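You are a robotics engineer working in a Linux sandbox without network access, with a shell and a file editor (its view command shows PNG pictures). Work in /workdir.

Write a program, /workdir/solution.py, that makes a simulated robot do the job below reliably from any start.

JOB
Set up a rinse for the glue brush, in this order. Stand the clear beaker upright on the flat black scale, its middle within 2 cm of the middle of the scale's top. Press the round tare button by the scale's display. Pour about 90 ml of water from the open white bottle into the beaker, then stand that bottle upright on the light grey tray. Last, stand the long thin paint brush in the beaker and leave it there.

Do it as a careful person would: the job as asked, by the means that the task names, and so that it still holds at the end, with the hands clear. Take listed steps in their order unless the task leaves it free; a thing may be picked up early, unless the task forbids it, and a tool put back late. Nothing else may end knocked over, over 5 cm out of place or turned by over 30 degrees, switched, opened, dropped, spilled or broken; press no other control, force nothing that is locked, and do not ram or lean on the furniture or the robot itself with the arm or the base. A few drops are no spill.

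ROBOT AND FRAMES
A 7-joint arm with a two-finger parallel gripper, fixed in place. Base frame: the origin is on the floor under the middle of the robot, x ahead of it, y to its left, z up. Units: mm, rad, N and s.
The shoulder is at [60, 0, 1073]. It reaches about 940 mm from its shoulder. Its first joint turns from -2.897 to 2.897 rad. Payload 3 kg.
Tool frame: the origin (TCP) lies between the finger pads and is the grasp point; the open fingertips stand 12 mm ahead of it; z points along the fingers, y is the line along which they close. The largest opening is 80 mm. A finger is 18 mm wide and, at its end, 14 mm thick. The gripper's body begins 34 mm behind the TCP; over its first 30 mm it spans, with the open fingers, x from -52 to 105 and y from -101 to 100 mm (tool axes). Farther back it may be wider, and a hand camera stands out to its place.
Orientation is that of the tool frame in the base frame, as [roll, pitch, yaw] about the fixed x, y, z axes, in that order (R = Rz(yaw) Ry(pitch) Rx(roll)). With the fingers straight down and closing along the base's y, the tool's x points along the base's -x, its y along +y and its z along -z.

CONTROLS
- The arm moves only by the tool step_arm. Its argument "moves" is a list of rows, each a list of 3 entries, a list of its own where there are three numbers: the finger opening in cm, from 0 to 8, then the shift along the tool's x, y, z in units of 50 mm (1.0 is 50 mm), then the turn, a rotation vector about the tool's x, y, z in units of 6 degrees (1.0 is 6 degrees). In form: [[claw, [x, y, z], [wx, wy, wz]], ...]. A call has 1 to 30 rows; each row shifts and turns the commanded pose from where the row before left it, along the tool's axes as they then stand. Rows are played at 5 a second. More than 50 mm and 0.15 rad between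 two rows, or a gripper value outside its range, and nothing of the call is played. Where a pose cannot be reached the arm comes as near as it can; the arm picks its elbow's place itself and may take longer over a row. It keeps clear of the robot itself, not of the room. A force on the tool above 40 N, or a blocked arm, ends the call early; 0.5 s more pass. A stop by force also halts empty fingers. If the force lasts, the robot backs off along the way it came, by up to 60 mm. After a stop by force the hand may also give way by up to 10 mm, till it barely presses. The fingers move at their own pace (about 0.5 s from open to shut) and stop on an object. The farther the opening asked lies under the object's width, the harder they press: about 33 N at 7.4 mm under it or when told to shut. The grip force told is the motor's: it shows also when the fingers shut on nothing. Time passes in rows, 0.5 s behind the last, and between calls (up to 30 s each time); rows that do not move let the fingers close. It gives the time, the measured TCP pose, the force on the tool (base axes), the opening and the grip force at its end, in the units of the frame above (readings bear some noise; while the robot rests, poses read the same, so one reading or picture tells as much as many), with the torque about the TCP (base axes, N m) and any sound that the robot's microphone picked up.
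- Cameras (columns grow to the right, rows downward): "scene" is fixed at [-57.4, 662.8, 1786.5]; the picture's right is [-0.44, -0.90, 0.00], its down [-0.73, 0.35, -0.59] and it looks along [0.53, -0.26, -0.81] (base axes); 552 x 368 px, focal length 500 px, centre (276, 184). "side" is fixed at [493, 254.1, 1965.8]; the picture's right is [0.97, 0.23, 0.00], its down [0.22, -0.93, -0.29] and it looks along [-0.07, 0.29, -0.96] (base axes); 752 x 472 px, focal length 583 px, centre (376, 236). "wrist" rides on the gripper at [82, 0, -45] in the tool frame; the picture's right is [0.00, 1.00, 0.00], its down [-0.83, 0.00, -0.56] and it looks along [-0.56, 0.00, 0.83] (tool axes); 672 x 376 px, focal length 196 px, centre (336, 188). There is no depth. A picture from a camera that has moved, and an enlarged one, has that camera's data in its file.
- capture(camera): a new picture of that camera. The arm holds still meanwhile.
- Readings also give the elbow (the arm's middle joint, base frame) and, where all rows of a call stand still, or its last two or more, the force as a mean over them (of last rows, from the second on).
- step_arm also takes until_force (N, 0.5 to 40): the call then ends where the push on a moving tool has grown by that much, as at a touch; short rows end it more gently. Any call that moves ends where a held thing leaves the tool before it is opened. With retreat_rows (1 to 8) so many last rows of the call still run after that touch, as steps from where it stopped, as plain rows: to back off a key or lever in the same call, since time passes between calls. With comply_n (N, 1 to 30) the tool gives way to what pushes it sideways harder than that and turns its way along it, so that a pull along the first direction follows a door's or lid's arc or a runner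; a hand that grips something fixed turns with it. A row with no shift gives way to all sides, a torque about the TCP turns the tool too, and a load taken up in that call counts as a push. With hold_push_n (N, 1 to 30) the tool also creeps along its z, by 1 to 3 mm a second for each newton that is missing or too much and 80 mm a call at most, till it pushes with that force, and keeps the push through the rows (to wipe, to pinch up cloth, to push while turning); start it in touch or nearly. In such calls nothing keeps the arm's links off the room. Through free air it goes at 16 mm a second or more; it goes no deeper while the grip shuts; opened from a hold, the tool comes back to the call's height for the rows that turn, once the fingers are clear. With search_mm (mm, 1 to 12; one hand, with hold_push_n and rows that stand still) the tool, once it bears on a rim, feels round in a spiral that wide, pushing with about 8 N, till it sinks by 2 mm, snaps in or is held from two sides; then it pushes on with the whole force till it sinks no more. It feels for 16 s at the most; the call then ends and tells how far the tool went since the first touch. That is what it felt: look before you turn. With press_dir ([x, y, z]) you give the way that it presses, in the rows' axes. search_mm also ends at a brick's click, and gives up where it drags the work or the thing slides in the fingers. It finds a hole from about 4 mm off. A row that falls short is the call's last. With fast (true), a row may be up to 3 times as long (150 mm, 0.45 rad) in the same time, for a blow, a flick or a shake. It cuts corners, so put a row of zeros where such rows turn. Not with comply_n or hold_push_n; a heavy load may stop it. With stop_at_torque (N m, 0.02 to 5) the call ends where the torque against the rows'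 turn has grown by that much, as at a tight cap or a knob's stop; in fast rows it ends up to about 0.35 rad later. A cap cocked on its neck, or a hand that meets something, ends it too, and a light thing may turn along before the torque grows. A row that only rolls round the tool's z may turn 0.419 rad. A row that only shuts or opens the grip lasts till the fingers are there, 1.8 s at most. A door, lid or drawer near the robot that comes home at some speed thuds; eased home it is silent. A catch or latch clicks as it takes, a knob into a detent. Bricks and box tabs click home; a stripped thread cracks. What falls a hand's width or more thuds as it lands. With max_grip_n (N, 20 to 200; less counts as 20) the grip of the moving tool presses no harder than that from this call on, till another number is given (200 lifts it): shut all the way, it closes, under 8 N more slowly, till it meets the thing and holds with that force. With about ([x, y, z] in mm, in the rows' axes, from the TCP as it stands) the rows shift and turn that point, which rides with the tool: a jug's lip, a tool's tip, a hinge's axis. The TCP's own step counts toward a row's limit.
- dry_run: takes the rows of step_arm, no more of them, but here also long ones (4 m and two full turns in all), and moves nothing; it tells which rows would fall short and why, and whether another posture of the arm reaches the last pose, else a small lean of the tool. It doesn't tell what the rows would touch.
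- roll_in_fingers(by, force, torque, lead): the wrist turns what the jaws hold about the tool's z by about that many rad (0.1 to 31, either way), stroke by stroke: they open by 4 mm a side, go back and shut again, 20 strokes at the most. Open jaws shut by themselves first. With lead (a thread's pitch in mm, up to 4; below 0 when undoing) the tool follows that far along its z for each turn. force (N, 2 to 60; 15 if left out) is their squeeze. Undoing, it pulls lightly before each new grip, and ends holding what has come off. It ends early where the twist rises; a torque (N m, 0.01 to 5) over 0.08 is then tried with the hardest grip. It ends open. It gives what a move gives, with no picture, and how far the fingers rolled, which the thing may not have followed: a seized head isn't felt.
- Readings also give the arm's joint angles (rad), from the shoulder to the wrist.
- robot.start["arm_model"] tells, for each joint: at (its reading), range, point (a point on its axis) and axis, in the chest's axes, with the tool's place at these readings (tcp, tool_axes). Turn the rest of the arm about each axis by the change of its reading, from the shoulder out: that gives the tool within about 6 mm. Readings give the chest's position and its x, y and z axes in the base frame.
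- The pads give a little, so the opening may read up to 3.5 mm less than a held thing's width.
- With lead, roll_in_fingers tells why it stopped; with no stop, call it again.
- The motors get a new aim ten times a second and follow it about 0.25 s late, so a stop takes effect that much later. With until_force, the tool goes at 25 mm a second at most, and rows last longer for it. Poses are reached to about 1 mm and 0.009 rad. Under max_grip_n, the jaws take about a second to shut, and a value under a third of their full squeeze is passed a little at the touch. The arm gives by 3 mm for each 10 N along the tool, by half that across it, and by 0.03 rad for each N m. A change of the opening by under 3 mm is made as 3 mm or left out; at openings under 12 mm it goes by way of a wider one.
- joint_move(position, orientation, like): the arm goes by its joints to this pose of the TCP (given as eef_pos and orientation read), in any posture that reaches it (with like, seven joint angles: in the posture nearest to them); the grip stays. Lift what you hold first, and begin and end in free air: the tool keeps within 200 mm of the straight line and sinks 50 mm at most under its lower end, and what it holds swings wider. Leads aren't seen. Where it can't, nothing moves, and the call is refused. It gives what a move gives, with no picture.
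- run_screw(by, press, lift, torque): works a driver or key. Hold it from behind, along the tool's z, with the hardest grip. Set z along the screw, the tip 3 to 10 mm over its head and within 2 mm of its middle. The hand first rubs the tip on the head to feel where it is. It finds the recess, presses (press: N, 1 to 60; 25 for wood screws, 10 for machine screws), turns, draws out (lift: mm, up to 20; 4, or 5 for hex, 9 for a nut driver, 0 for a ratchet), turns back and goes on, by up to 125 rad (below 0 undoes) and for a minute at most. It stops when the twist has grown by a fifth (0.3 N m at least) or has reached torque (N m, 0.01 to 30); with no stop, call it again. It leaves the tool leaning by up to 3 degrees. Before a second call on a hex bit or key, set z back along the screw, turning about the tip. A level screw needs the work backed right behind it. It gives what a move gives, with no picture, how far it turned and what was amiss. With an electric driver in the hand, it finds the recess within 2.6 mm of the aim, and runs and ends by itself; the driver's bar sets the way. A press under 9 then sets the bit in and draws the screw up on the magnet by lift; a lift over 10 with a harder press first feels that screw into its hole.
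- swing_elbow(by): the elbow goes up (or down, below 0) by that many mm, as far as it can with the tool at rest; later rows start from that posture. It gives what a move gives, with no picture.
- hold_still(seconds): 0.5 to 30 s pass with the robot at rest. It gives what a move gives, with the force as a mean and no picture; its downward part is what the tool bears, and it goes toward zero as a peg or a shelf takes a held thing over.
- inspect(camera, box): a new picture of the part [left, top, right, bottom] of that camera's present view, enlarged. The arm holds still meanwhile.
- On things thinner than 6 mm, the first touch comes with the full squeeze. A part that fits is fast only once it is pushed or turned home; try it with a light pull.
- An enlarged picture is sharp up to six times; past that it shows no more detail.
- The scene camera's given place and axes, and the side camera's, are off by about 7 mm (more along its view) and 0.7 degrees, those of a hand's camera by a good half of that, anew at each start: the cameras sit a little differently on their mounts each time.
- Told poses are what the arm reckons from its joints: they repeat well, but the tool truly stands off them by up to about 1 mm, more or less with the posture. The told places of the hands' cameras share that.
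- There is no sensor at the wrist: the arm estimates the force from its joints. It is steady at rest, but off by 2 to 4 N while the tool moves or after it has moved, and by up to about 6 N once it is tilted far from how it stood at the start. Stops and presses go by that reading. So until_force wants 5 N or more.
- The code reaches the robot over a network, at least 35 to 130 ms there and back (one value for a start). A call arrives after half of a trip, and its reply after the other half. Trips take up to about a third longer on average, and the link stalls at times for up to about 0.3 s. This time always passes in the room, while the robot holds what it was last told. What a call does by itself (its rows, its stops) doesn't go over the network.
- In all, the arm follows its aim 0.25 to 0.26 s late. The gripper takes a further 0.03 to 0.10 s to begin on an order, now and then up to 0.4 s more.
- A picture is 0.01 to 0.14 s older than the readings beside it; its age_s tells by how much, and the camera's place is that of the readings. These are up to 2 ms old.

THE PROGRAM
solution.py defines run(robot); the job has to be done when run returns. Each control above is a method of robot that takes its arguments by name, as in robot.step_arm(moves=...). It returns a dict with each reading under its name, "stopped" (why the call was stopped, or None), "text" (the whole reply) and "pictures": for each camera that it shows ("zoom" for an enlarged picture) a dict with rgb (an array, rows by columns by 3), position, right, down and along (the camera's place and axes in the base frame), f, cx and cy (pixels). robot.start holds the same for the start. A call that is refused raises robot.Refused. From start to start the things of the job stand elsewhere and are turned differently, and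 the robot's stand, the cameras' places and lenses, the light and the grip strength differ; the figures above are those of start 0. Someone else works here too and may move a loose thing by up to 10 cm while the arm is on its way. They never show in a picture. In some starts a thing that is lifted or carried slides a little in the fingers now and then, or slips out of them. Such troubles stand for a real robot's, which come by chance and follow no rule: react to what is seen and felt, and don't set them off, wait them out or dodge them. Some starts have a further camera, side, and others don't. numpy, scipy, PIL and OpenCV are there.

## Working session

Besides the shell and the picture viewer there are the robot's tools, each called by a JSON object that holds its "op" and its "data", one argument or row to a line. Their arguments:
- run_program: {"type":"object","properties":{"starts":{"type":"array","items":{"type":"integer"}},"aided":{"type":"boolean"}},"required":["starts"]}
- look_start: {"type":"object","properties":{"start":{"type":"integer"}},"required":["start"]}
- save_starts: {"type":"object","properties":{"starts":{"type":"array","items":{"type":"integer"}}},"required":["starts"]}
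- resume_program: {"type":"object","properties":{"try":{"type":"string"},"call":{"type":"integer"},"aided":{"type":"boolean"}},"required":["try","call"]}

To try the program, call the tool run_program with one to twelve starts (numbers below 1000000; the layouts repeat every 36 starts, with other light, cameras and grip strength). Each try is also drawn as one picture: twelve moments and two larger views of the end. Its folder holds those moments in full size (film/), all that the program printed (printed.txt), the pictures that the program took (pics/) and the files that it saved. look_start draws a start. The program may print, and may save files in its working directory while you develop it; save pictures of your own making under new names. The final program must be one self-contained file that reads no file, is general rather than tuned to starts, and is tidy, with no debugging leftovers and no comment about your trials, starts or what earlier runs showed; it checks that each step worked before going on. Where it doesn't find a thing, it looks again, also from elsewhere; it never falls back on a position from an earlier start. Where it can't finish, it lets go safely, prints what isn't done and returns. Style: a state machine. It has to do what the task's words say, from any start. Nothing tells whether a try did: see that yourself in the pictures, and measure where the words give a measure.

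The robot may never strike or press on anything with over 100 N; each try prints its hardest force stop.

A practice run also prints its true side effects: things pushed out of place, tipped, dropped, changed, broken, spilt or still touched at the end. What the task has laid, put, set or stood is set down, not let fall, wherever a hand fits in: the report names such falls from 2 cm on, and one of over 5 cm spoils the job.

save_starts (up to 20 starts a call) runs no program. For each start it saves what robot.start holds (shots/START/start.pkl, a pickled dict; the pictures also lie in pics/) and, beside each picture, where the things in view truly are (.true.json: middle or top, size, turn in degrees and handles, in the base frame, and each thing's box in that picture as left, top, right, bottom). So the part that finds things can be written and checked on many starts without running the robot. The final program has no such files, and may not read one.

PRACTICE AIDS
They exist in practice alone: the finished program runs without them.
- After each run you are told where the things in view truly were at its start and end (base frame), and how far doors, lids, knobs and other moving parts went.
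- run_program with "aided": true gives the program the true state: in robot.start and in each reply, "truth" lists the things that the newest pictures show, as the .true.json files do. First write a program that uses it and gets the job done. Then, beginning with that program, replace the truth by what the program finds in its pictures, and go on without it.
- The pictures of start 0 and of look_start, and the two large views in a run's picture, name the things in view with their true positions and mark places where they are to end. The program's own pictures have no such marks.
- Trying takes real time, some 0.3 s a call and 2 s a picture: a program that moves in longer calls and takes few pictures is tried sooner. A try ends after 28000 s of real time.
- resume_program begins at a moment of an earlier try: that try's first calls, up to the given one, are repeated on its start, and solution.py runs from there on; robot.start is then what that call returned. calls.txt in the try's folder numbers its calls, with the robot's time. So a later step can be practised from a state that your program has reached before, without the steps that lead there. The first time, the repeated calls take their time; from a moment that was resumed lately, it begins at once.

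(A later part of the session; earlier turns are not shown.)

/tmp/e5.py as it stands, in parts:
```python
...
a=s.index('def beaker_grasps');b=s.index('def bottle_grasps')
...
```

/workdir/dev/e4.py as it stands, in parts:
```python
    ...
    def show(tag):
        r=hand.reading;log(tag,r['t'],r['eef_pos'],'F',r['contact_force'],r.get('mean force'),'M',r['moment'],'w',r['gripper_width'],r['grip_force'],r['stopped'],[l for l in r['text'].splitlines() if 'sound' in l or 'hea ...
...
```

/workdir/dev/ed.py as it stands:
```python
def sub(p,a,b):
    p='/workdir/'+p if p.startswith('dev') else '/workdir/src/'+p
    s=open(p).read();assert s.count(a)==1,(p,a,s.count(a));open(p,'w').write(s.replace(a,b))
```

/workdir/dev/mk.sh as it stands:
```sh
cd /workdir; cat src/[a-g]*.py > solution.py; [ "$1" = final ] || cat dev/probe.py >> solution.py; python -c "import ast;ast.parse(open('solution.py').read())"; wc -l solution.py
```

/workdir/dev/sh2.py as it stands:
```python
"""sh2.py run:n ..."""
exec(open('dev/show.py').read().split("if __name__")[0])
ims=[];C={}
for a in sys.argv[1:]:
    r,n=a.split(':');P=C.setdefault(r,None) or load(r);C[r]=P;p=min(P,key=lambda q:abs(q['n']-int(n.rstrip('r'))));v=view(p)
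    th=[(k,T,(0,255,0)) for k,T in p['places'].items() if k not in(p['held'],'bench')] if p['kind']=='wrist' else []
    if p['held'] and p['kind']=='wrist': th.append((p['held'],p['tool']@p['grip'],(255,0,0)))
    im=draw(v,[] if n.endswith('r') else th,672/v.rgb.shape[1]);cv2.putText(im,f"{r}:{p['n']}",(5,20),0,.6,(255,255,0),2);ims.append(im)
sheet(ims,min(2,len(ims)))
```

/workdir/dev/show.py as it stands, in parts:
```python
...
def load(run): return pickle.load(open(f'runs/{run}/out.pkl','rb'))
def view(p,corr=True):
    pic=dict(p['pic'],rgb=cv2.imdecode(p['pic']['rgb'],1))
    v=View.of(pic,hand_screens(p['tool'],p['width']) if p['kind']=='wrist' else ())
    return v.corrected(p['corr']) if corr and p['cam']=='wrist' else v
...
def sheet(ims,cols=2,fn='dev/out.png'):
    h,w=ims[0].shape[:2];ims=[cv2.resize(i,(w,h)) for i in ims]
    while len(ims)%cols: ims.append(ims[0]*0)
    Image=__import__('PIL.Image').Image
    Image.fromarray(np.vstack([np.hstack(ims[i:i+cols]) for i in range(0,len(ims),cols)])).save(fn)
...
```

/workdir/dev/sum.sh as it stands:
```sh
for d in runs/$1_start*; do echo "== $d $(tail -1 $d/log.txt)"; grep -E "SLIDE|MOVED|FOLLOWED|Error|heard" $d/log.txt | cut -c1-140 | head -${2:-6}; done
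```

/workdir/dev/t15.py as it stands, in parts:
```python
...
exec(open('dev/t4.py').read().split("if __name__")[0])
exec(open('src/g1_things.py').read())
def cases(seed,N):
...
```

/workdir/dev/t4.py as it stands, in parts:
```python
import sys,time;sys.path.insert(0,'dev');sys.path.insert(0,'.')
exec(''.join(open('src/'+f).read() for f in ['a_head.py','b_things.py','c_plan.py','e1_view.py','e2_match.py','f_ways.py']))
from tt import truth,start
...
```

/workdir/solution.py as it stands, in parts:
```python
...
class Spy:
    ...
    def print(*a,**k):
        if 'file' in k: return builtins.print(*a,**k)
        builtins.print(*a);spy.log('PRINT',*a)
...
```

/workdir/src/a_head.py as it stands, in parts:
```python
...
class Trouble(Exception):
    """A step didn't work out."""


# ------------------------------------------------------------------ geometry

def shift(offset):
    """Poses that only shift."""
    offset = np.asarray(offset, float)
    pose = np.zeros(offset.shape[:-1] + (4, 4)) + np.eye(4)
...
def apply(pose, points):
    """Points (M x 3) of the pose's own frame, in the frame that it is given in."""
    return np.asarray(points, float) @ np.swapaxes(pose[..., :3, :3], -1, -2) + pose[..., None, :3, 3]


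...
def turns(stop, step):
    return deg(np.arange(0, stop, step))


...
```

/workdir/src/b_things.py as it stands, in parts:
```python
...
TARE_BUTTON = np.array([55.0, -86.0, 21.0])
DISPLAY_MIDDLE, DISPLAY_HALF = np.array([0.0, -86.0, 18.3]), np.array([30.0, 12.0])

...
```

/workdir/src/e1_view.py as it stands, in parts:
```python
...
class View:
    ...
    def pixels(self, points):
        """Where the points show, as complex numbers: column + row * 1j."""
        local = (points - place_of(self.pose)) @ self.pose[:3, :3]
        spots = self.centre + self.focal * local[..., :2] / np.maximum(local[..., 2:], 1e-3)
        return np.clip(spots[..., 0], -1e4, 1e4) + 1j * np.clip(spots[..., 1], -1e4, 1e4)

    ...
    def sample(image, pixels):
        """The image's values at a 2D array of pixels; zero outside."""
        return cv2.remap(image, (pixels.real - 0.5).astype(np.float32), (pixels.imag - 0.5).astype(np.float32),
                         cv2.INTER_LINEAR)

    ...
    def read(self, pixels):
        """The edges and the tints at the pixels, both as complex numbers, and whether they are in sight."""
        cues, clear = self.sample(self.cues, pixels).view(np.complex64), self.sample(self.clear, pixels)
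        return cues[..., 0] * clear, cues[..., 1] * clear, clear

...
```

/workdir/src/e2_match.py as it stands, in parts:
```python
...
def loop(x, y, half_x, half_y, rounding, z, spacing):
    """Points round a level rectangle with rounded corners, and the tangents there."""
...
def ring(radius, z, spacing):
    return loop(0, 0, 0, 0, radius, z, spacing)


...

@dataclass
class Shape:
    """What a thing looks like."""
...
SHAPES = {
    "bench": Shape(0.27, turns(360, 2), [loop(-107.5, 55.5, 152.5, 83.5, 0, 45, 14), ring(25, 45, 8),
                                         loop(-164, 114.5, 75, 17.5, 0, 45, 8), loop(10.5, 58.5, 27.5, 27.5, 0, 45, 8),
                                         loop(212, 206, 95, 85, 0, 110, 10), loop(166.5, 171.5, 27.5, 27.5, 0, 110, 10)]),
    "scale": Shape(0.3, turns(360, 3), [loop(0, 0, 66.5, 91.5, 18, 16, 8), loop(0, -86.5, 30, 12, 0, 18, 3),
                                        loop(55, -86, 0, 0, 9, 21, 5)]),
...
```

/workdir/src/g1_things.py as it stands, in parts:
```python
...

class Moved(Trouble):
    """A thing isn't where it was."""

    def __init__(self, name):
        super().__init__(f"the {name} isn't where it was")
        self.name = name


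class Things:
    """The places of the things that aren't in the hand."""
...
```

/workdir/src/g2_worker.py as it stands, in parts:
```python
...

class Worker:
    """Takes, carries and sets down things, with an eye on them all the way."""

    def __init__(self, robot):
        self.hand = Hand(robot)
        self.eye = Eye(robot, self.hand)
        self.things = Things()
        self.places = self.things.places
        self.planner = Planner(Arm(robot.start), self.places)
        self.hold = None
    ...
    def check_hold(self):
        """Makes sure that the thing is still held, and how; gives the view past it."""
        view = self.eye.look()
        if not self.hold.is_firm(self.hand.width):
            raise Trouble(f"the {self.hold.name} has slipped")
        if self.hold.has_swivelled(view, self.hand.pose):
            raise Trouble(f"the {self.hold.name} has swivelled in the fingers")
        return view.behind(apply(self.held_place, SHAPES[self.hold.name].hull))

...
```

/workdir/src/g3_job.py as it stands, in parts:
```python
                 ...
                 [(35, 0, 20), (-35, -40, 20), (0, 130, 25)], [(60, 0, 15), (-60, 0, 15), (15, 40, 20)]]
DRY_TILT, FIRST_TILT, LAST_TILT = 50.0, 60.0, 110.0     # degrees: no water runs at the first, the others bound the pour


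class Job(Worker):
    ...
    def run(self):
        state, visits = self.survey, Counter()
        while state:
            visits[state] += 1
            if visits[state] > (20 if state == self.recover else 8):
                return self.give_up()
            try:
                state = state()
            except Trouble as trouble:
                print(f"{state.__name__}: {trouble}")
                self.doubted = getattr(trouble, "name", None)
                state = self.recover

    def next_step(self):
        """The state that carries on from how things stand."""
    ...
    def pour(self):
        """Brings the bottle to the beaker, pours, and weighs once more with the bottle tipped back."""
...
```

```bash
cd /workdir; python dev/sh2.py 019_start9:270 019_start9:288 019_start9:306 018_start32:220 024_start24:205 018_start27:278; python dev/v20.py | grep 024_
```

```text
runs/024_start24 | grip x-13 dir 25: 191:(4, 0) 199:(-4, 0) 205:(4, 0) 207:(-4, 1) 217:(4, 0) 219:(-2, 0) 221:(2, 1)
runs/024_start38 | grip x-14 dir 25: 251:(54, -2) 253:(-54, 6) 271:(54, -2) 273:(41, 6) 275:(32, 0) 277:(24, 1) 279:(16, 4) 281:(11, 3) 283:(8, 3)
runs/024_start39 | grip x-15 dir 38: 231:(3, 0) 259:(-3, -1) 261:(3, -1) 267:(-2, -1)
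runs/024_start41 | grip x-14 dir 25: 185:(6, 0) 195:(-6, 1) 197:(6, 0) 201:(-6, 1) 209:(6, 1) 211:(-6, 0) 213:(6, 0) 217:(2, 0)
runs/024_start42 | grip x-12 dir 25: 231:(3, 1) 235:(-3, 0) 237:(3, 1) 239:(-3, 1) 259:(1, 1)
runs/024_start43 | grip x-36 dir 25: 254:(4, 0) 266:(-4, -2) 268:(4, -1) 270:(-4, -2) 274:(4, -2) 294:(1, -1)
runs/024_start44 | grip x-15 dir 25: 213:(6, 1) 221:(-6, -1) 223:(6, -1) 225:(-6, 0) 231:(3, 0) 233:(-3, 1) | grip x-38 dir 25: 295:(14, 0) | grip x-45 dir 39: 297:(0, -1) | grip x-37 dir 25: 328:(13, 0) | grip x-41 dir 37: 330:(1, 0) 334:(-2, 0) | grip x-38 dir 25: 361:(1, 1)
runs/024_start46 | grip x-13 dir 25: 229:(1, 2) | grip x-14 dir 25: 256:(74, -5) 264:(-74, 6) 292:(62, -4) 294:(49, 4) 296:(38, -3) 298:(28, 3) 300:(17, 2) 302:(14, 0)
```

View /workdir/dev/out.png

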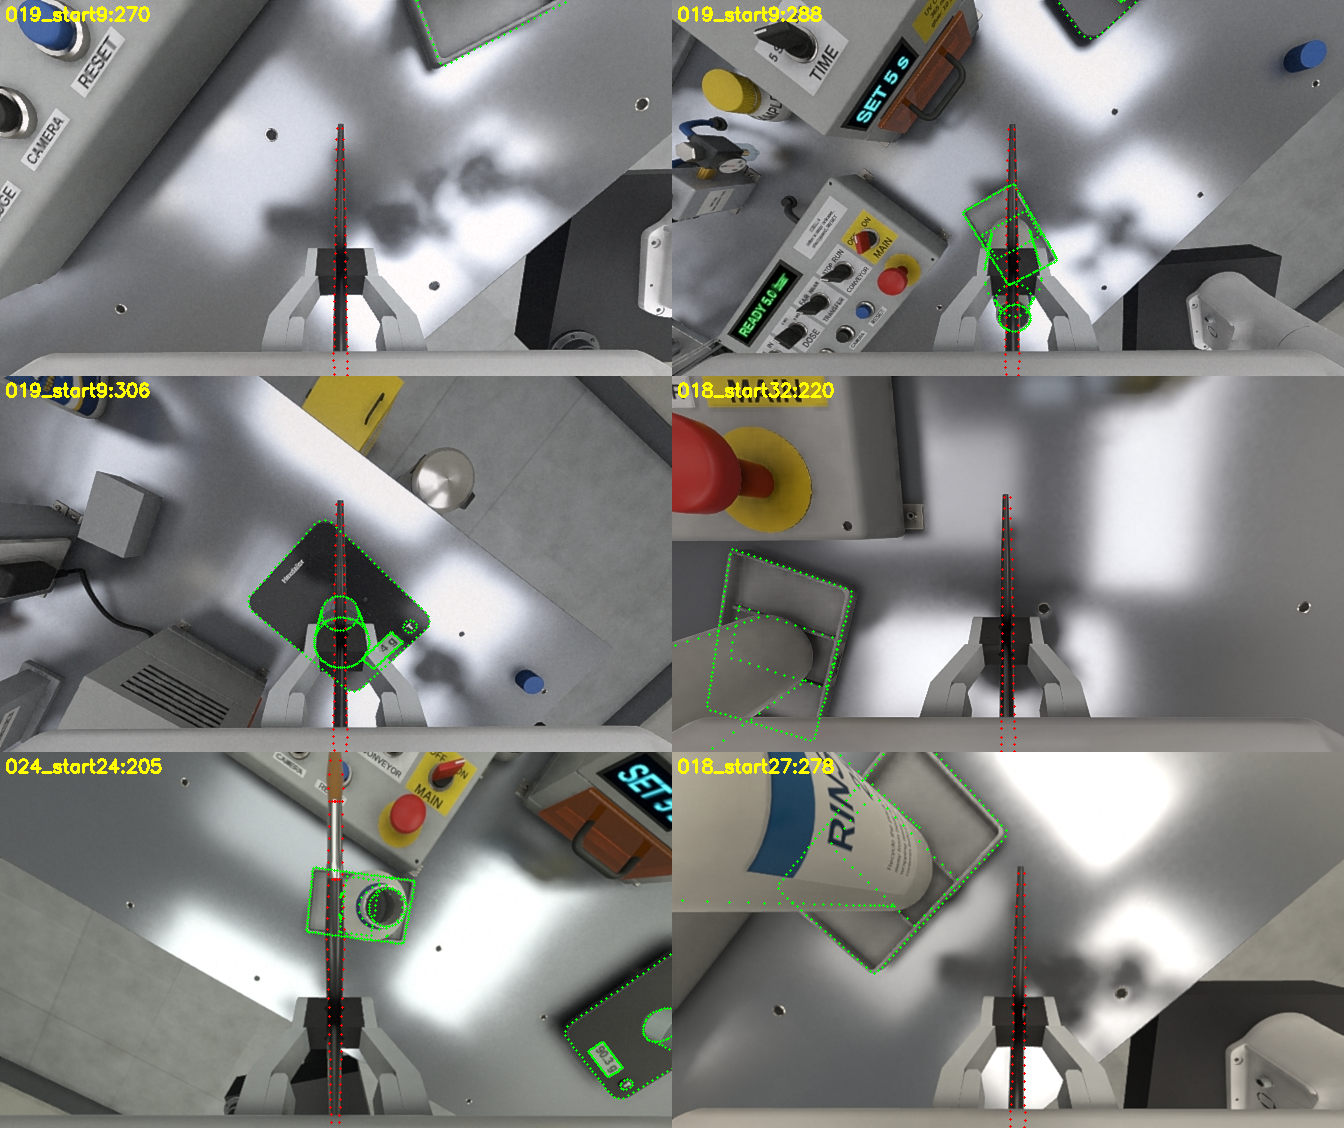

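```bash
cd /workdir; cat > dev/v22.py <<'E'
exec(open('dev/show.py').read().split("if __name__")[0])
ims=[]
for run,ns in (('019_start9',(270,288,306)),('018_start32',(220,)),('018_start27',(278,)),('018_start9',(216,))):
  P=load(run)
  for n in ns:
    p=min(P,key=lambda q:abs(q['n']-n));v=view(p);B=p['tool']@p['grip']
    x,y=np.meshgrid(np.arange(-125,-35,.125),np.arange(-8,8,.125))
    pix=v.pixels(apply(B,np.dstack([x,y,0*x+5])));im=v.sample(v.rgb,pix)
    im=np.clip(im*1.6,0,255).astype(np.uint8)
    for xx in np.arange(-112,-35,3.):
        r=np.interp(xx,[-112,-70,0],[1.3,2.6,3.4])
        for s in(-1,1): cv2.circle(im,(int((xx+125)*8),int((s*r+8)*8)),1,(255,0,0),-1)
    ims.append(im)
sheet(ims,2)
E
python dev/v22.py
```

```text
(no output)
```

View /workdir/dev/out.png

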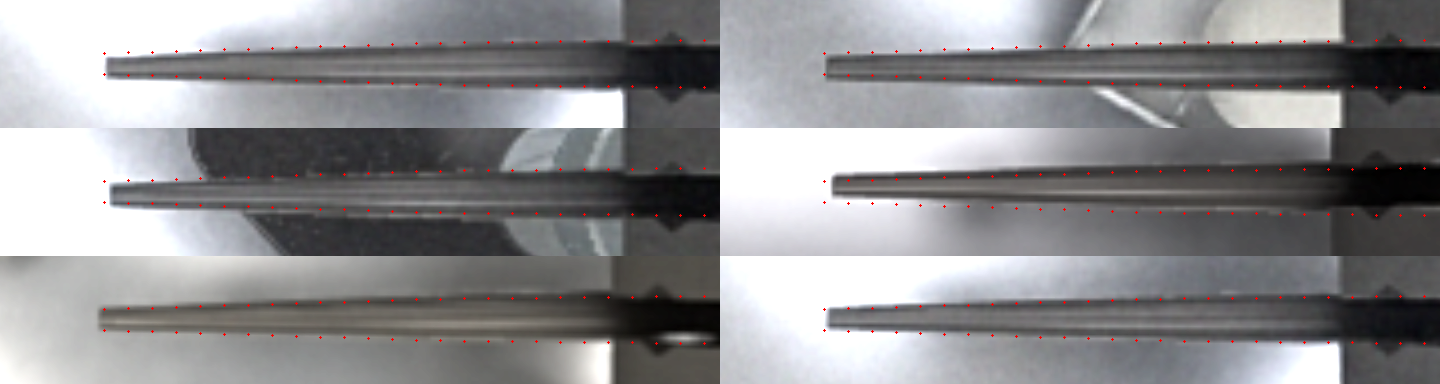

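```bash
cd /workdir; cat > /tmp/e.py <<'E'
exec(open('dev/ed.py').read())
sub('g2_worker.py','''class Worker:
''','''class Swivelled(Trouble):
    """The held thing has turned between the fingers."""


class Worker:
''')
sub('g2_worker.py','raise Trouble(f"the {self.hold.name} has swivelled','raise Swivelled(f"the {self.hold.name} has swivelled')
sub('g3_job.py','''                state = self.recover

''','''                if not (isinstance(trouble, Swivelled) and state == self.place_brush):
                    state = self.recover

''')
E
python /tmp/e.py; sh dev/mk.sh
```

```text
1769 solution.py
```

{"op": "run_program", "data": {
  "starts": [53,54,63,65,67,68,69,70,71],
  "aided": true
}}

```text
start 53: the program ran to its end; ended at 332 s after 336 calls; force stops 0; side effects: none; picture: runs/025_start53/film.png
truly, at the start (base frame, mm): beaker middle [550.0, 526.0, 938.0], turned -74.0 degrees; bench scale middle [665.0, 383.0, 909.0], turned -45.0 degrees; bench scale tare button middle [643.0, 283.0, 919.0], slid to -0.0 (shut 0.0, open 2.0); rinse water bottle middle [525.0, 251.0, 974.0], turned -123.0 degrees; parts tray middle [333.0, 545.0, 905.0], turned -45.0 degrees; small paint brush middle [135.0, 658.0, 905.0], turned -118.0 degrees; purple start button middle [622.0, 608.0, 1015.0], slid to -0.0 (shut 0.0, open 3.0); lid middle [552.0, 127.0, 908.0], turned -45.0 degrees; cure time dial middle [559.0, 672.0, 1019.0], turned to 0.0 degrees (shut 0.0, open 110.0)
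truly, at the end (base frame, mm): beaker middle [664.0, 381.0, 956.0], turned -83.0 degrees; bench scale middle [665.0, 383.0, 909.0], turned -45.0 degrees; bench scale tare button middle [643.0, 283.0, 919.0], slid to -0.0 (shut 0.0, open 2.0); rinse water bottle middle [333.0, 545.0, 981.0], turned -84.0 degrees; parts tray middle [333.0, 545.0, 905.0], turned -45.0 degrees; small paint brush middle [653.0, 415.0, 1018.0], turned -70.0 degrees; lid middle [552.0, 127.0, 908.0], turned -45.0 degrees; purple start button middle [622.0, 608.0, 1015.0], slid to -0.0 (shut 0.0, open 3.0); cure time dial middle [559.0, 672.0, 1019.0], turned to 0.0 degrees (shut 0.0, open 110.0); curing drawer middle [584.0, 633.0, 927.0], slid to 0.0 (shut 0.0, open 115.0)
truly, parts that move: bench scale tare button slides from 0 (shut) to 2 (open) mm: -0 at the start, -0 to 1.5 on the way, -0 at the end; purple start button slides from 0 (shut) to 3 (open) mm: -0 at the start, -0 to -0 on the way, -0 at the end; cure time dial turns from 0 (shut) to 110 (open) degrees: 0 at the start, 0 to 0 on the way, 0 at the end; red emergency stop button slides from 0 (shut) to 6 (open) mm: 0 at the start, 0 to 0 on the way, 0 at the end; curing drawer slides from 0 (shut) to 115 (open) mm: 0 at the start, 0 to 0 on the way, 0 at the end; main switch turns from 0 (shut) to 90 (open) degrees: 90 at the start, 90 to 90 on the way, 90 at the end; conveyor switch turns from 0 (shut) to 70 (open) degrees: 0 at the start, 0 to 0 on the way, 0 at the end; blue reset button slides from 0 (shut) to 3 (open) mm: -0 at the start, -0 to -0 on the way, -0 at the end
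pour: the bottle has slipped
poured 88.1 g
all done

start 54: the program ran to its end; ended at 294 s after 275 calls; force stops 0; side effects: none; picture: runs/025_start54/film.png
truly, at the start (base frame, mm): beaker middle [414.0, 537.0, 938.0], turned 35.0 degrees; bench scale middle [683.0, 310.0, 909.0], turned -53.0 degrees; bench scale tare button middle [647.0, 214.0, 919.0], slid to -0.0 (shut 0.0, open 2.0); rinse water bottle middle [389.0, 163.0, 974.0], turned 17.0 degrees; parts tray middle [245.0, 404.0, 905.0], turned -73.0 degrees; small paint brush middle [79.0, 602.0, 905.0], turned -124.0 degrees; lid middle [516.0, 92.0, 908.0], turned -45.0 degrees
truly, at the end (base frame, mm): beaker middle [683.0, 310.0, 956.0], turned -4.0 degrees; bench scale middle [683.0, 310.0, 909.0], turned -53.0 degrees; bench scale tare button middle [647.0, 214.0, 919.0], slid to -0.0 (shut 0.0, open 2.0); rinse water bottle middle [245.0, 405.0, 981.0], turned 77.0 degrees; parts tray middle [245.0, 404.0, 905.0], turned -73.0 degrees; small paint brush middle [689.0, 275.0, 1018.0], turned 99.0 degrees; lid middle [516.0, 92.0, 908.0], turned -45.0 degrees; purple start button middle [587.0, 573.0, 1015.0], slid to -0.0 (shut 0.0, open 3.0); cure time dial middle [523.0, 636.0, 1019.0], turned to 0.0 degrees (shut 0.0, open 110.0); curing drawer middle [548.0, 598.0, 927.0], slid to 0.0 (shut 0.0, open 115.0)
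truly, parts that move: bench scale tare button slides from 0 (shut) to 2 (open) mm: -0 at the start, -0 to 1.5 on the way, -0 at the end; purple start button slides from 0 (shut) to 3 (open) mm: -0 at the start, -0 to -0 on the way, -0 at the end; cure time dial turns from 0 (shut) to 110 (open) degrees: 0 at the start, 0 to 0 on the way, 0 at the end; curing drawer slides from 0 (shut) to 115 (open) mm: 0 at the start, 0 to 0 on the way, 0 at the end; red emergency stop button slides from 0 (shut) to 6 (open) mm: 0 at the start, 0 to 0 on the way, 0 at the end; main switch turns from 0 (shut) to 90 (open) degrees: 90 at the start, 90 to 90 on the way, 90 at the end; conveyor switch turns from 0 (shut) to 70 (open) degrees: 0 at the start, 0 to 0 on the way, 0 at the end; blue reset button slides from 0 (shut) to 3 (open) mm: -0 at the start, -0 to -0 on the way, -0 at the end
poured 91.9 g
all done

start 63: the program ran to its end; ended at 318 s after 315 calls; force stops 0; side effects: none; picture: runs/025_start63/film.png
truly, at the start (base frame, mm): beaker middle [356.0, 365.0, 938.0], turned -34.0 degrees; bench scale middle [705.0, 418.0, 909.0], turned -28.0 degrees; bench scale tare button middle [713.0, 316.0, 919.0], slid to -0.0 (shut 0.0, open 2.0); rinse water bottle middle [478.0, 424.0, 974.0], turned 41.0 degrees; parts tray middle [332.0, 545.0, 905.0], turned -45.0 degrees; small paint brush middle [173.0, 524.0, 905.0], turned 169.0 degrees
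truly, at the end (base frame, mm): beaker middle [705.0, 418.0, 956.0], turned 6.0 degrees; bench scale middle [705.0, 418.0, 909.0], turned -28.0 degrees; bench scale tare button middle [713.0, 316.0, 919.0], slid to -0.0 (shut 0.0, open 2.0); rinse water bottle middle [333.0, 544.0, 981.0], turned 61.0 degrees; parts tray middle [332.0, 545.0, 905.0], turned -45.0 degrees; small paint brush middle [740.0, 412.0, 1018.0], turned 170.0 degrees; lid middle [551.0, 127.0, 908.0], turned -45.0 degrees; purple start button middle [622.0, 608.0, 1015.0], slid to -0.0 (shut 0.0, open 3.0); cure time dial middle [558.0, 672.0, 1019.0], turned to 0.0 degrees (shut 0.0, open 110.0); curing drawer middle [583.0, 633.0, 927.0], slid to 0.0 (shut 0.0, open 115.0)
truly, parts that move: bench scale tare button slides from 0 (shut) to 2 (open) mm: -0 at the start, -0 to 1.5 on the way, -0 at the end; purple start button slides from 0 (shut) to 3 (open) mm: -0 at the start, -0 to -0 on the way, -0 at the end; cure time dial turns from 0 (shut) to 110 (open) degrees: 0 at the start, 0 to 0 on the way, 0 at the end; red emergency stop button slides from 0 (shut) to 6 (open) mm: 0 at the start, 0 to 0 on the way, 0 at the end; curing drawer slides from 0 (shut) to 115 (open) mm: 0 at the start, 0 to 0 on the way, 0 at the end; main switch turns from 0 (shut) to 90 (open) degrees: 90 at the start, 90 to 90 on the way, 90 at the end; conveyor switch turns from 0 (shut) to 70 (open) degrees: 0 at the start, 0 to 0 on the way, 0 at the end; blue reset button slides from 0 (shut) to 3 (open) mm: -0 at the start, -0 to -0 on the way, -0 at the end
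poured 88.4 g
all done

start 65: the program ran to its end; ended at 279 s after 278 calls; force stops 0; side effects: none; picture: runs/025_start65/film.png
truly, at the start (base frame, mm): beaker middle [384.0, 322.0, 938.0], turned -144.0 degrees; bench scale middle [650.0, 333.0, 909.0], turned 4.0 degrees; bench scale tare button middle [710.0, 251.0, 919.0], slid to -0.0 (shut 0.0, open 2.0); rinse water bottle middle [445.0, 218.0, 974.0], turned -158.0 degrees; parts tray middle [228.0, 564.0, 905.0], turned -116.0 degrees; small paint brush middle [283.0, 433.0, 905.0], turned -149.0 degrees; lid middle [516.0, 163.0, 908.0], turned -45.0 degrees
truly, at the end (base frame, mm): beaker middle [650.0, 333.0, 956.0], turned -114.0 degrees; bench scale middle [650.0, 333.0, 909.0], turned 4.0 degrees; bench scale tare button middle [710.0, 251.0, 919.0], slid to -0.0 (shut 0.0, open 2.0); rinse water bottle middle [228.0, 564.0, 981.0], turned 82.0 degrees; parts tray middle [228.0, 564.0, 905.0], turned -116.0 degrees; small paint brush middle [636.0, 366.0, 1018.0], turned -70.0 degrees; lid middle [516.0, 163.0, 908.0], turned -45.0 degrees; purple start button middle [587.0, 643.0, 1015.0], slid to -0.0 (shut 0.0, open 3.0)
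truly, parts that move: bench scale tare button slides from 0 (shut) to 2 (open) mm: -0 at the start, -0 to 1.5 on the way, -0 at the end; purple start button slides from 0 (shut) to 3 (open) mm: -0 at the start, -0 to -0 on the way, -0 at the end; cure time dial turns from 0 (shut) to 110 (open) degrees: 0 at the start, 0 to 0 on the way, 0 at the end; curing drawer slides from 0 (shut) to 115 (open) mm: 0 at the start, 0 to 0 on the way, 0 at the end; red emergency stop button slides from 0 (shut) to 6 (open) mm: 0 at the start, 0 to 0 on the way, 0 at the end; main switch turns from 0 (shut) to 90 (open) degrees: 90 at the start, 90 to 90 on the way, 90 at the end; top right drawer slides from 0 (shut) to 360 (open) mm: 0 at the start, 0 to 0 on the way, 0 at the end; conveyor switch turns from 0 (shut) to 70 (open) degrees: 0 at the start, 0 to 0 on the way, 0 at the end
poured 90.9 g
all done

start 67: the program ran to its end; ended at 305 s after 288 calls; force stops 0; side effects: none; picture: runs/025_start67/film.png
truly, at the start (base frame, mm): beaker middle [390.0, 583.0, 938.0], turned 60.0 degrees; bench scale middle [640.0, 371.0, 909.0], turned -66.0 degrees; bench scale tare button middle [583.0, 286.0, 919.0], slid to -0.0 (shut 0.0, open 2.0); rinse water bottle middle [390.0, 262.0, 974.0], turned -139.0 degrees; parts tray middle [316.0, 480.0, 905.0], turned -15.0 degrees; small paint brush middle [155.0, 448.0, 905.0], turned 120.0 degrees; lid middle [516.0, 163.0, 908.0], turned -45.0 degrees
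truly, at the end (base frame, mm): beaker middle [640.0, 372.0, 956.0], turned 126.0 degrees; bench scale middle [640.0, 371.0, 909.0], turned -66.0 degrees; bench scale tare button middle [583.0, 286.0, 919.0], slid to -0.0 (shut 0.0, open 2.0); rinse water bottle middle [315.0, 480.0, 981.0], turned -89.0 degrees; parts tray middle [316.0, 480.0, 905.0], turned -15.0 degrees; small paint brush middle [667.0, 349.0, 1018.0], turned 139.0 degrees; lid middle [516.0, 163.0, 908.0], turned -45.0 degrees; purple start button middle [587.0, 643.0, 1015.0], slid to -0.0 (shut 0.0, open 3.0); cure time dial middle [523.0, 707.0, 1019.0], turned to 0.0 degrees (shut 0.0, open 110.0)
truly, parts that move: bench scale tare button slides from 0 (shut) to 2 (open) mm: -0 at the start, -0 to 1.5 on the way, -0 at the end; purple start button slides from 0 (shut) to 3 (open) mm: -0 at the start, -0 to -0 on the way, -0 at the end; cure time dial turns from 0 (shut) to 110 (open) degrees: 0 at the start, 0 to 0 on the way, 0 at the end; curing drawer slides from 0 (shut) to 115 (open) mm: 0 at the start, 0 to 0 on the way, 0 at the end; red emergency stop button slides from 0 (shut) to 6 (open) mm: 0 at the start, 0 to 0 on the way, 0 at the end; main switch turns from 0 (shut) to 90 (open) degrees: 90 at the start, 90 to 90 on the way, 90 at the end; conveyor switch turns from 0 (shut) to 70 (open) degrees: 0 at the start, 0 to 0 on the way, 0 at the end; blue reset button slides from 0 (shut) to 3 (open) mm: -0 at the start, -0 to -0 on the way, -0 at the end
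take_beaker: the beaker isn't where it was
poured 90.7 g
all done

start 68: the program ran to its end; ended at 320 s after 290 calls; force stops 0; side effects: none; picture: runs/025_start68/film.png
truly, at the start (base frame, mm): beaker middle [520.0, 507.0, 938.0], turned -138.0 degrees; bench scale middle [770.0, 306.0, 909.0], turned -57.0 degrees; bench scale tare button middle [728.0, 213.0, 919.0], slid to -0.0 (shut 0.0, open 2.0); rinse water bottle middle [521.0, 134.0, 974.0], turned -124.0 degrees; parts tray middle [236.0, 593.0, 905.0], turned 24.0 degrees; small paint brush middle [354.0, 466.0, 905.0], turned -134.0 degrees; lid middle [587.0, 92.0, 908.0], turned -45.0 degrees
truly, at the end (base frame, mm): beaker middle [769.0, 305.0, 956.0], turned -158.0 degrees; bench scale middle [770.0, 306.0, 909.0], turned -57.0 degrees; bench scale tare button middle [728.0, 213.0, 919.0], slid to -0.0 (shut 0.0, open 2.0); rinse water bottle middle [238.0, 591.0, 981.0], turned -84.0 degrees; parts tray middle [236.0, 593.0, 905.0], turned 24.0 degrees; small paint brush middle [800.0, 287.0, 1018.0], turned 150.0 degrees; lid middle [587.0, 92.0, 908.0], turned -45.0 degrees; purple start button middle [658.0, 573.0, 1015.0], slid to -0.0 (shut 0.0, open 3.0); cure time dial middle [594.0, 636.0, 1019.0], turned to 0.0 degrees (shut 0.0, open 110.0)
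truly, parts that move: bench scale tare button slides from 0 (shut) to 2 (open) mm: -0 at the start, -0 to 1.6 on the way, -0 at the end; purple start button slides from 0 (shut) to 3 (open) mm: -0 at the start, -0 to -0 on the way, -0 at the end; cure time dial turns from 0 (shut) to 110 (open) degrees: 0 at the start, 0 to 0 on the way, 0 at the end; curing drawer slides from 0 (shut) to 115 (open) mm: 0 at the start, 0 to 0 on the way, 0 at the end; red emergency stop button slides from 0 (shut) to 6 (open) mm: 0 at the start, 0 to 0 on the way, 0 at the end; main switch turns from 0 (shut) to 90 (open) degrees: 90 at the start, 90 to 90 on the way, 90 at the end; conveyor switch turns from 0 (shut) to 70 (open) degrees: 0 at the start, 0 to 0 on the way, 0 at the end; blue reset button slides from 0 (shut) to 3 (open) mm: -0 at the start, -0 to -0 on the way, -0 at the end
poured 90.8 g
all done

start 69: the program ran to its end; ended at 271 s after 260 calls; force stops 0; side effects: none; picture: runs/025_start69/film.png
truly, at the start (base frame, mm): beaker middle [478.0, 652.0, 938.0], turned -157.0 degrees; bench scale middle [610.0, 387.0, 909.0], turned -64.0 degrees; bench scale tare button middle [558.0, 299.0, 919.0], slid to -0.0 (shut 0.0, open 2.0); rinse water bottle middle [435.0, 278.0, 974.0], turned -11.0 degrees; parts tray middle [288.0, 634.0, 905.0], turned -26.0 degrees; small paint brush middle [252.0, 450.0, 905.0], turned 117.0 degrees
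truly, at the end (base frame, mm): beaker middle [609.0, 388.0, 956.0], turned 163.0 degrees; bench scale middle [610.0, 387.0, 909.0], turned -64.0 degrees; bench scale tare button middle [558.0, 299.0, 919.0], slid to -0.0 (shut 0.0, open 2.0); rinse water bottle middle [290.0, 633.0, 981.0], turned 65.0 degrees; parts tray middle [289.0, 634.0, 905.0], turned -26.0 degrees; small paint brush middle [640.0, 370.0, 1018.0], turned 149.0 degrees; lid middle [552.0, 198.0, 908.0], turned -45.0 degrees; purple start button middle [622.0, 679.0, 1015.0], slid to -0.0 (shut 0.0, open 3.0)
truly, parts that move: bench scale tare button slides from 0 (shut) to 2 (open) mm: -0 at the start, -0 to 1.5 on the way, -0 at the end; purple start button slides from 0 (shut) to 3 (open) mm: -0 at the start, -0 to -0 on the way, -0 at the end; cure time dial turns from 0 (shut) to 110 (open) degrees: 0 at the start, 0 to 0 on the way, 0 at the end; curing drawer slides from 0 (shut) to 115 (open) mm: 0 at the start, 0 to 0 on the way, 0 at the end; red emergency stop button slides from 0 (shut) to 6 (open) mm: 0 at the start, 0 to 0 on the way, 0 at the end; main switch turns from 0 (shut) to 90 (open) degrees: 90 at the start, 90 to 90 on the way, 90 at the end; blue reset button slides from 0 (shut) to 3 (open) mm: -0 at the start, -0 to -0 on the way, -0 at the end; conveyor switch turns from 0 (shut) to 70 (open) degrees: 0 at the start, 0 to 0 on the way, 0 at the end
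poured 91.2 g
all done

start 70: the program ran to its end; ended at 287 s after 285 calls; force stops 0; side effects: none; picture: runs/025_start70/film.png
truly, at the start (base frame, mm): beaker middle [578.0, 447.0, 938.0], turned -30.0 degrees; bench scale middle [739.0, 301.0, 909.0], turned -68.0 degrees; bench scale tare button middle [680.0, 217.0, 919.0], slid to -0.0 (shut 0.0, open 2.0); rinse water bottle middle [243.0, 366.0, 974.0], turned 173.0 degrees; parts tray middle [359.0, 499.0, 905.0], turned 94.0 degrees; small paint brush middle [199.0, 609.0, 905.0], turned 7.0 degrees
truly, at the end (base frame, mm): beaker middle [739.0, 300.0, 956.0], turned -50.0 degrees; bench scale middle [739.0, 301.0, 909.0], turned -68.0 degrees; bench scale tare button middle [680.0, 217.0, 919.0], slid to -0.0 (shut 0.0, open 2.0); rinse water bottle middle [360.0, 498.0, 981.0], turned -95.0 degrees; parts tray middle [359.0, 499.0, 905.0], turned 94.0 degrees; small paint brush middle [728.0, 334.0, 1018.0], turned -72.0 degrees; lid middle [587.0, 92.0, 908.0], turned -45.0 degrees; purple start button middle [658.0, 573.0, 1015.0], slid to -0.0 (shut 0.0, open 3.0); cure time dial middle [594.0, 636.0, 1019.0], turned to 0.0 degrees (shut 0.0, open 110.0)
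truly, parts that move: bench scale tare button slides from 0 (shut) to 2 (open) mm: -0 at the start, -0 to 1.5 on the way, -0 at the end; purple start button slides from 0 (shut) to 3 (open) mm: -0 at the start, -0 to -0 on the way, -0 at the end; cure time dial turns from 0 (shut) to 110 (open) degrees: 0 at the start, 0 to 0 on the way, 0 at the end; red emergency stop button slides from 0 (shut) to 6 (open) mm: 0 at the start, 0 to 0 on the way, 0 at the end; curing drawer slides from 0 (shut) to 115 (open) mm: 0 at the start, 0 to 0 on the way, 0 at the end; main switch turns from 0 (shut) to 90 (open) degrees: 90 at the start, 90 to 90 on the way, 90 at the end; conveyor switch turns from 0 (shut) to 70 (open) degrees: 0 at the start, 0 to 0 on the way, 0 at the end; blue reset button slides from 0 (shut) to 3 (open) mm: -0 at the start, -0 to -0 on the way, -0 at the end
poured 90.7 g
all done

start 71: the program ran to its end; ended at 321 s after 298 calls; force stops 0; side effects: none; picture: runs/025_start71/film.png
truly, at the start (base frame, mm): beaker middle [414.0, 560.0, 938.0], turned -146.0 degrees; bench scale middle [677.0, 244.0, 909.0], turned -27.0 degrees; bench scale tare button middle [687.0, 142.0, 919.0], slid to -0.0 (shut 0.0, open 2.0); rinse water bottle middle [374.0, 349.0, 974.0], turned -80.0 degrees; parts tray middle [124.0, 486.0, 905.0], turned 99.0 degrees; small paint brush middle [240.0, 514.0, 905.0], turned 133.0 degrees; lid middle [516.0, 92.0, 908.0], turned -45.0 degrees
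truly, at the end (base frame, mm): beaker middle [678.0, 245.0, 956.0], turned 165.0 degrees; bench scale middle [677.0, 244.0, 909.0], turned -27.0 degrees; bench scale tare button middle [687.0, 142.0, 919.0], slid to -0.0 (shut 0.0, open 2.0); rinse water bottle middle [125.0, 487.0, 981.0], turned -15.0 degrees; parts tray middle [124.0, 486.0, 905.0], turned 99.0 degrees; small paint brush middle [705.0, 221.0, 1018.0], turned 139.0 degrees; lid middle [516.0, 92.0, 908.0], turned -45.0 degrees; purple start button middle [587.0, 573.0, 1015.0], slid to -0.0 (shut 0.0, open 3.0)
truly, parts that move: bench scale tare button slides from 0 (shut) to 2 (open) mm: -0 at the start, -0 to 1.5 on the way, -0 at the end; purple start button slides from 0 (shut) to 3 (open) mm: -0 at the start, -0 to -0 on the way, -0 at the end; cure time dial turns from 0 (shut) to 110 (open) degrees: 0 at the start, 0 to 0 on the way, 0 at the end; curing drawer slides from 0 (shut) to 115 (open) mm: 0 at the start, 0 to 0 on the way, 0 at the end; red emergency stop button slides from 0 (shut) to 6 (open) mm: 0 at the start, 0 to 0 on the way, 0 at the end; main switch turns from 0 (shut) to 90 (open) degrees: 90 at the start, 90 to 90 on the way, 90 at the end; conveyor switch turns from 0 (shut) to 70 (open) degrees: 0 at the start, 0 to 0 on the way, 0 at the end; blue reset button slides from 0 (shut) to 3 (open) mm: -0 at the start, -0 to -0 on the way, -0 at the end
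poured 88.8 g
all done
```

```bash
cd /workdir; sh dev/sum.sh 025 8; grep -E "STOP|PRINT|STATE|SLIDE" runs/025_start53/log.txt | cut -c1-170
```

```text
== runs/025_start53 [336 332s] END cpu 53
[59 96s] heard: click
[76 119s] TRUE SLIDE bottle [-2.2 -0.2  0.2] total [-2.2 -0.2  0.2] tilt 0 z 974.0 w 45.4
[231 231s] TRUE SLIDE bottle [ 0.6 -0.   2.3] total [ 0.6 -0.   2.3] tilt 0 z 1079.0 w 57.8
== runs/025_start54 [275 293s] END cpu 49
[61 101s] heard: click
== runs/025_start63 [315 318s] END cpu 61
[75 110s] heard: click
== runs/025_start65 [278 279s] END cpu 50
[57 94s] heard: click
[85 124s] TRUE SLIDE bottle [-1.1 -0.6 -2.1] total [-1.1 -0.6 -2.1] tilt 0 z 1012.0 w 58.2
[141 156s] TRUE SLIDE bottle [-0.8  1.1  1.8] total [-1.8  0.5 -0.3] tilt 84 z 1017.0 w 58.2
[170 174s] TRUE SLIDE bottle [-0.3 -0.6 -2.2] total [-2.1 -0.1 -2.5] tilt 0 z 1012.0 w 58.0
== runs/025_start67 [288 305s] END cpu 50
[24 58s] TRUTH MOVED beaker [390.0, 583.0, 938.0] 60.0 -> [368.0, 632.0, 938.0] 56.0 tilt 0
[80 122s] heard: click
== runs/025_start68 [290 320s] END cpu 56
[61 100s] heard: click
== runs/025_start69 [260 271s] END cpu 47
[63 101s] heard: click
== runs/025_start70 [285 286s] END cpu 50
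[55 94s] heard: click
== runs/025_start71 [298 321s] END cpu 48
[69 113s] heard: click
[121 161s] TRUE SLIDE bottle [1.7 0.7 1.5] total [1.7 0.7 1.5] tilt 72 z 1007.0 w 57.9
[0 0s] STATE survey cpu 0
[18 27s] STATE take_beaker cpu 27
[28 62s] STATE place_beaker cpu 30
[45 78s] STOP step_arm stopped in row 28: the force on the tool changed by as much as was asked; the commanded pose now lies on the r [664.9, 382.6, 972.9] [0.5, 0.2, 0.9
[48 80s] STATE tare cpu 31
[59 96s] STOP step_arm stopped in row 12: the force on the tool changed by as much as was asked; the commanded pose now lies on the r [643.5, 284.3, 931.3] [0.8, -0.1, 2.
[61 98s] STATE take_bottle cpu 31
[72 115s] STATE pour cpu 35
[74 116s] PRINT pour: the bottle has slipped
[74 116s] STATE recover cpu 35
[76 119s] TRUE SLIDE bottle [-2.2 -0.2  0.2] total [-2.2 -0.2  0.2] tilt 0 z 974.0 w 45.4
[76 119s] STOP step_arm stopped in row 3: the force on the tool changed by as much as was asked; the commanded pose now lies on the ro [523.6, 253.6, 1025.1] [0.9, -1.4, 
[88 134s] STATE take_bottle cpu 36
[98 150s] STATE pour cpu 39
[218 222s] PRINT poured 88.1 g
[218 222s] STATE place_bottle cpu 43
[231 231s] TRUE SLIDE bottle [ 0.6 -0.   2.3] total [ 0.6 -0.   2.3] tilt 0 z 1079.0 w 57.8
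[247 246s] STOP step_arm stopped in row 27: the force on the tool changed by as much as was asked; the commanded pose now lies on the r [335.8, 542.2, 992.2] [0.4, 0.7, 2
[250 249s] STATE take_brush cpu 45
[261 267s] STATE place_brush cpu 47
[317 307s] STATE check cpu 50
[336 332s] PRINT all done
```

View /workdir/runs/025_start63/film.png

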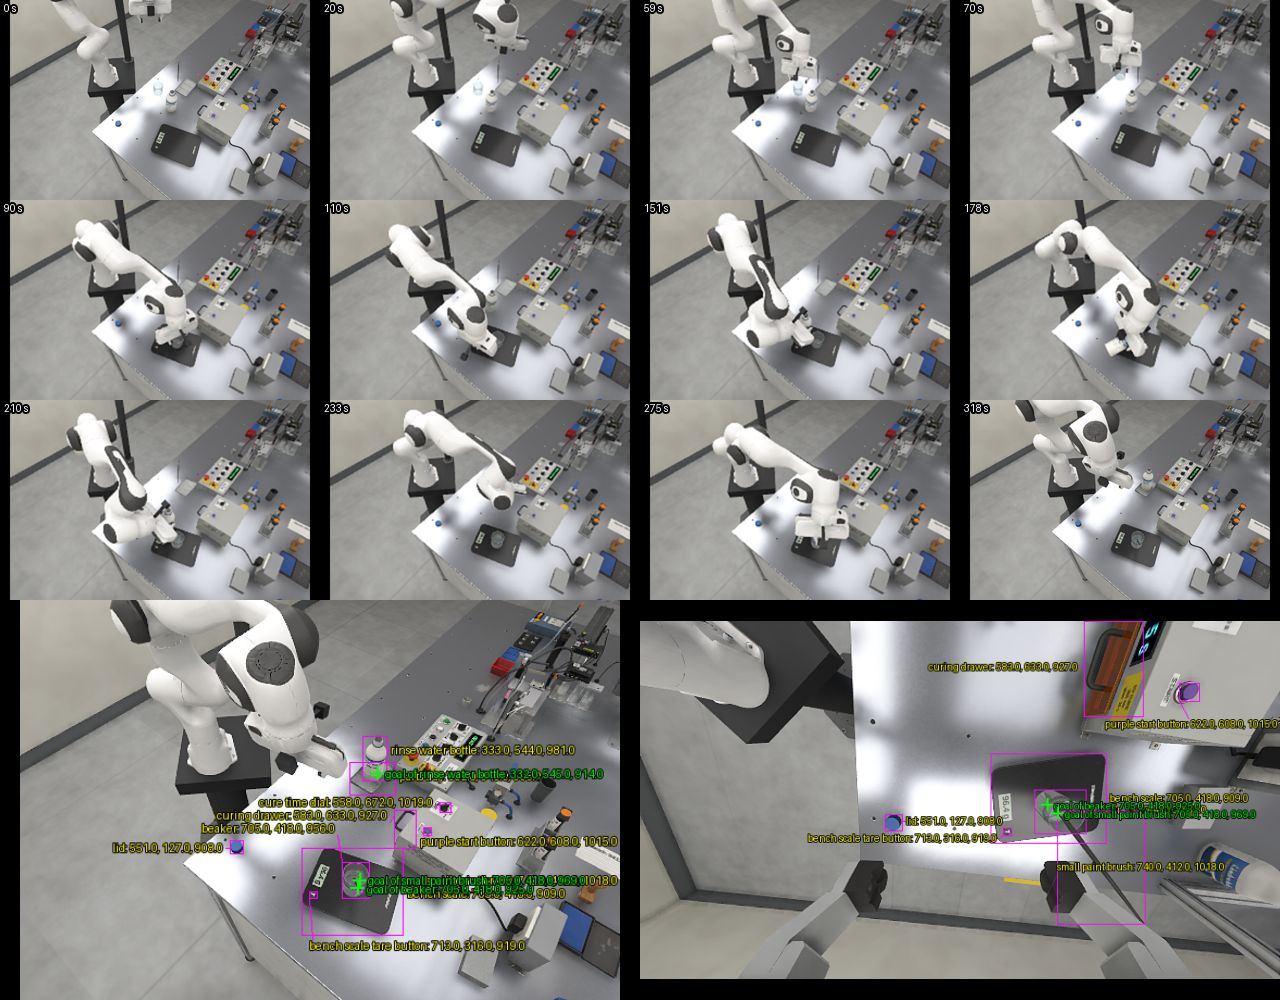

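```bash
cd /workdir; cp -r src /tmp/src_before_tidy; cat > /tmp/e.py <<'E'
exec(open('dev/ed.py').read())
sub('g2_worker.py','''class Swivelled(Trouble):
    """The held thing has turned between the fingers."""


''','')
moved='''class Moved(Trouble):
    """A thing isn't where it was."""

    def __init__(self, name):
        super().__init__(f"the {name} isn't where it was")
        self.name = name


'''
sub('g1_things.py',moved,'')
sub('a_head.py','''    """A step didn't work out."""


''','''    """A step didn't work out."""


class Swivelled(Trouble):
    """The held thing has turned between the fingers."""


'''+moved)
sub('g3_job.py','''                if not (isinstance(trouble, Swivelled) and state == self.place_brush):
                    state = self.recover
''','''                can_plan_anew = state == self.place_brush and isinstance(trouble, Swivelled)
                state = state if can_plan_anew else self.recover
''')
sub('g3_job.py','''DRY_TILT, FIRST_TILT, LAST_TILT = 50.0, 60.0, 110.0     # degrees: no water runs at the first, the others bound the pour
''','''
# The bottle's tilts in degrees: no water runs at the first, and the other two bound the pour.
DRY_TILT, FIRST_TILT, LAST_TILT = 50.0, 60.0, 110.0
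''')
s=open('src/e2_match.py').read()
i=s.index('@dataclass\nclass Hold')
hold=s[i:];open('src/e2_match.py','w').write(s[:i])
sub('g2_worker.py','class Worker:\n',hold.rstrip()+'\n\n\nclass Worker:\n')
sub('e2_match.py','''    "bench": Shape(0.27, turns(360, 2), [loop(-107.5, 55.5, 152.5, 83.5, 0, 45, 14), ring(25, 45, 8),
                                         loop(-164, 114.5, 75, 17.5, 0, 45, 8), loop(10.5, 58.5, 27.5, 27.5, 0, 45, 8),
                                         loop(212, 206, 95, 85, 0, 110, 10), loop(166.5, 171.5, 27.5, 27.5, 0, 110, 10)]),
''','''    "bench": Shape(0.27, turns(360, 2),     # known by its control panel and its oven
                   [loop(-107.5, 55.5, 152.5, 83.5, 0, 45, 14), ring(25, 45, 8),
                    loop(-164, 114.5, 75, 17.5, 0, 45, 8), loop(10.5, 58.5, 27.5, 27.5, 0, 45, 8),
                    loop(212, 206, 95, 85, 0, 110, 10), loop(166.5, 171.5, 27.5, 27.5, 0, 110, 10)]),
''')
import glob
for f in sorted(glob.glob('src/*.py')):
    t=open(f).read().strip('\n')+'\n'
    if 'e4_eye' in f and not t.startswith('#'): t='# ------------------------------------------------------------------ looking\n\n'+t
    open(f,'w').write(t+('' if 'g3_job' in f else '\n\n'))
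E
python /tmp/e.py; sh dev/mk.sh final; awk 'length>120{print FILENAME": "FNR": "length}' solution.py; grep -n "^# ---" solution.py; python - <<'E'
import ast,re,collections
s=open('solution.py').read();t=ast.parse(s)
words=collections.Counter(re.findall(r'\w+',s))
names=set()
for n in ast.walk(t):
    if isinstance(n,(ast.FunctionDef,ast.ClassDef)): names.add(n.name)
    elif isinstance(n,ast.Name) and isinstance(n.ctx,ast.Store): names.add(n.id)
    elif isinstance(n,ast.Attribute) and isinstance(n.ctx,ast.Store): names.add(n.attr)
    elif isinstance(n,ast.alias): names.add(n.asname or n.name)
print('once only:',[n for n in names if words[n]<2])
for f in ast.walk(t):
    if isinstance(f,ast.FunctionDef):
        loads={n.id for n in ast.walk(f) if isinstance(n,ast.Name) and isinstance(n.ctx,ast.Load)}
        st={n.id for n in ast.walk(f) if isinstance(n,ast.Name) and isinstance(n.ctx,ast.Store)}|{a.arg for a in f.args.args}
        u=st-loads-{'_','self'}
        if u: print(f.name,u)
print(re.findall(r'open\(|pickle|truth|\n\n\n\n| +\n',s))
E
```

```text
1685 solution.py
50:# ------------------------------------------------------------------ geometry
137:# ------------------------------------------------------- what the things are like
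217:# ---------------------------------------------------------------- planning
421:# ------------------------------------------------------------------- moving
498:# ------------------------------------------------------------------ pictures
650:# ------------------------------------------------------------ finding things
857:# ------------------------------------------------------- reading the display
903:# ------------------------------------------------------------------ looking
948:# ---------------------------------------------------------- ways to do each step
1102:# ------------------------------------------------- knowing where things are
1236:# ---------------------------------------------------------- handling things
1454:# ------------------------------------------------------------------- the job
once only: ['DISPLAY_HALF', '__len__', '__getitem__']
[]
```

```bash
cd /workdir; cat > /tmp/e.py <<'E'
exec(open('dev/ed.py').read())
sub('b_things.py','DISPLAY_MIDDLE, DISPLAY_HALF = np.array([0.0, -86.0, 18.3]), np.array([30.0, 12.0])','DISPLAY_MIDDLE = np.array([0.0, -86.0, 18.3])')
sub('g3_job.py','            except Trouble as trouble:','            except (Trouble, self.hand.robot.Refused) as trouble:')
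E
python /tmp/e.py; sh dev/mk.sh final; python -c "import solution"; cp solution.py dev/final_a.py; md5sum solution.py; python -c "
import random;r=random.Random();L=r.sample(range(36),12);print([l+36*r.randrange(30,27000) for l in L],L)"
```

```text
1685 solution.py
54a4bd6a7018f0387b1b74f3fa4e8417  solution.py
[352902, 157848, 543484, 822064, 219655, 69656, 49291, 386364, 552472, 353869, 483621, 199299] [30, 24, 28, 4, 19, 32, 7, 12, 16, 25, 33, 3]
```

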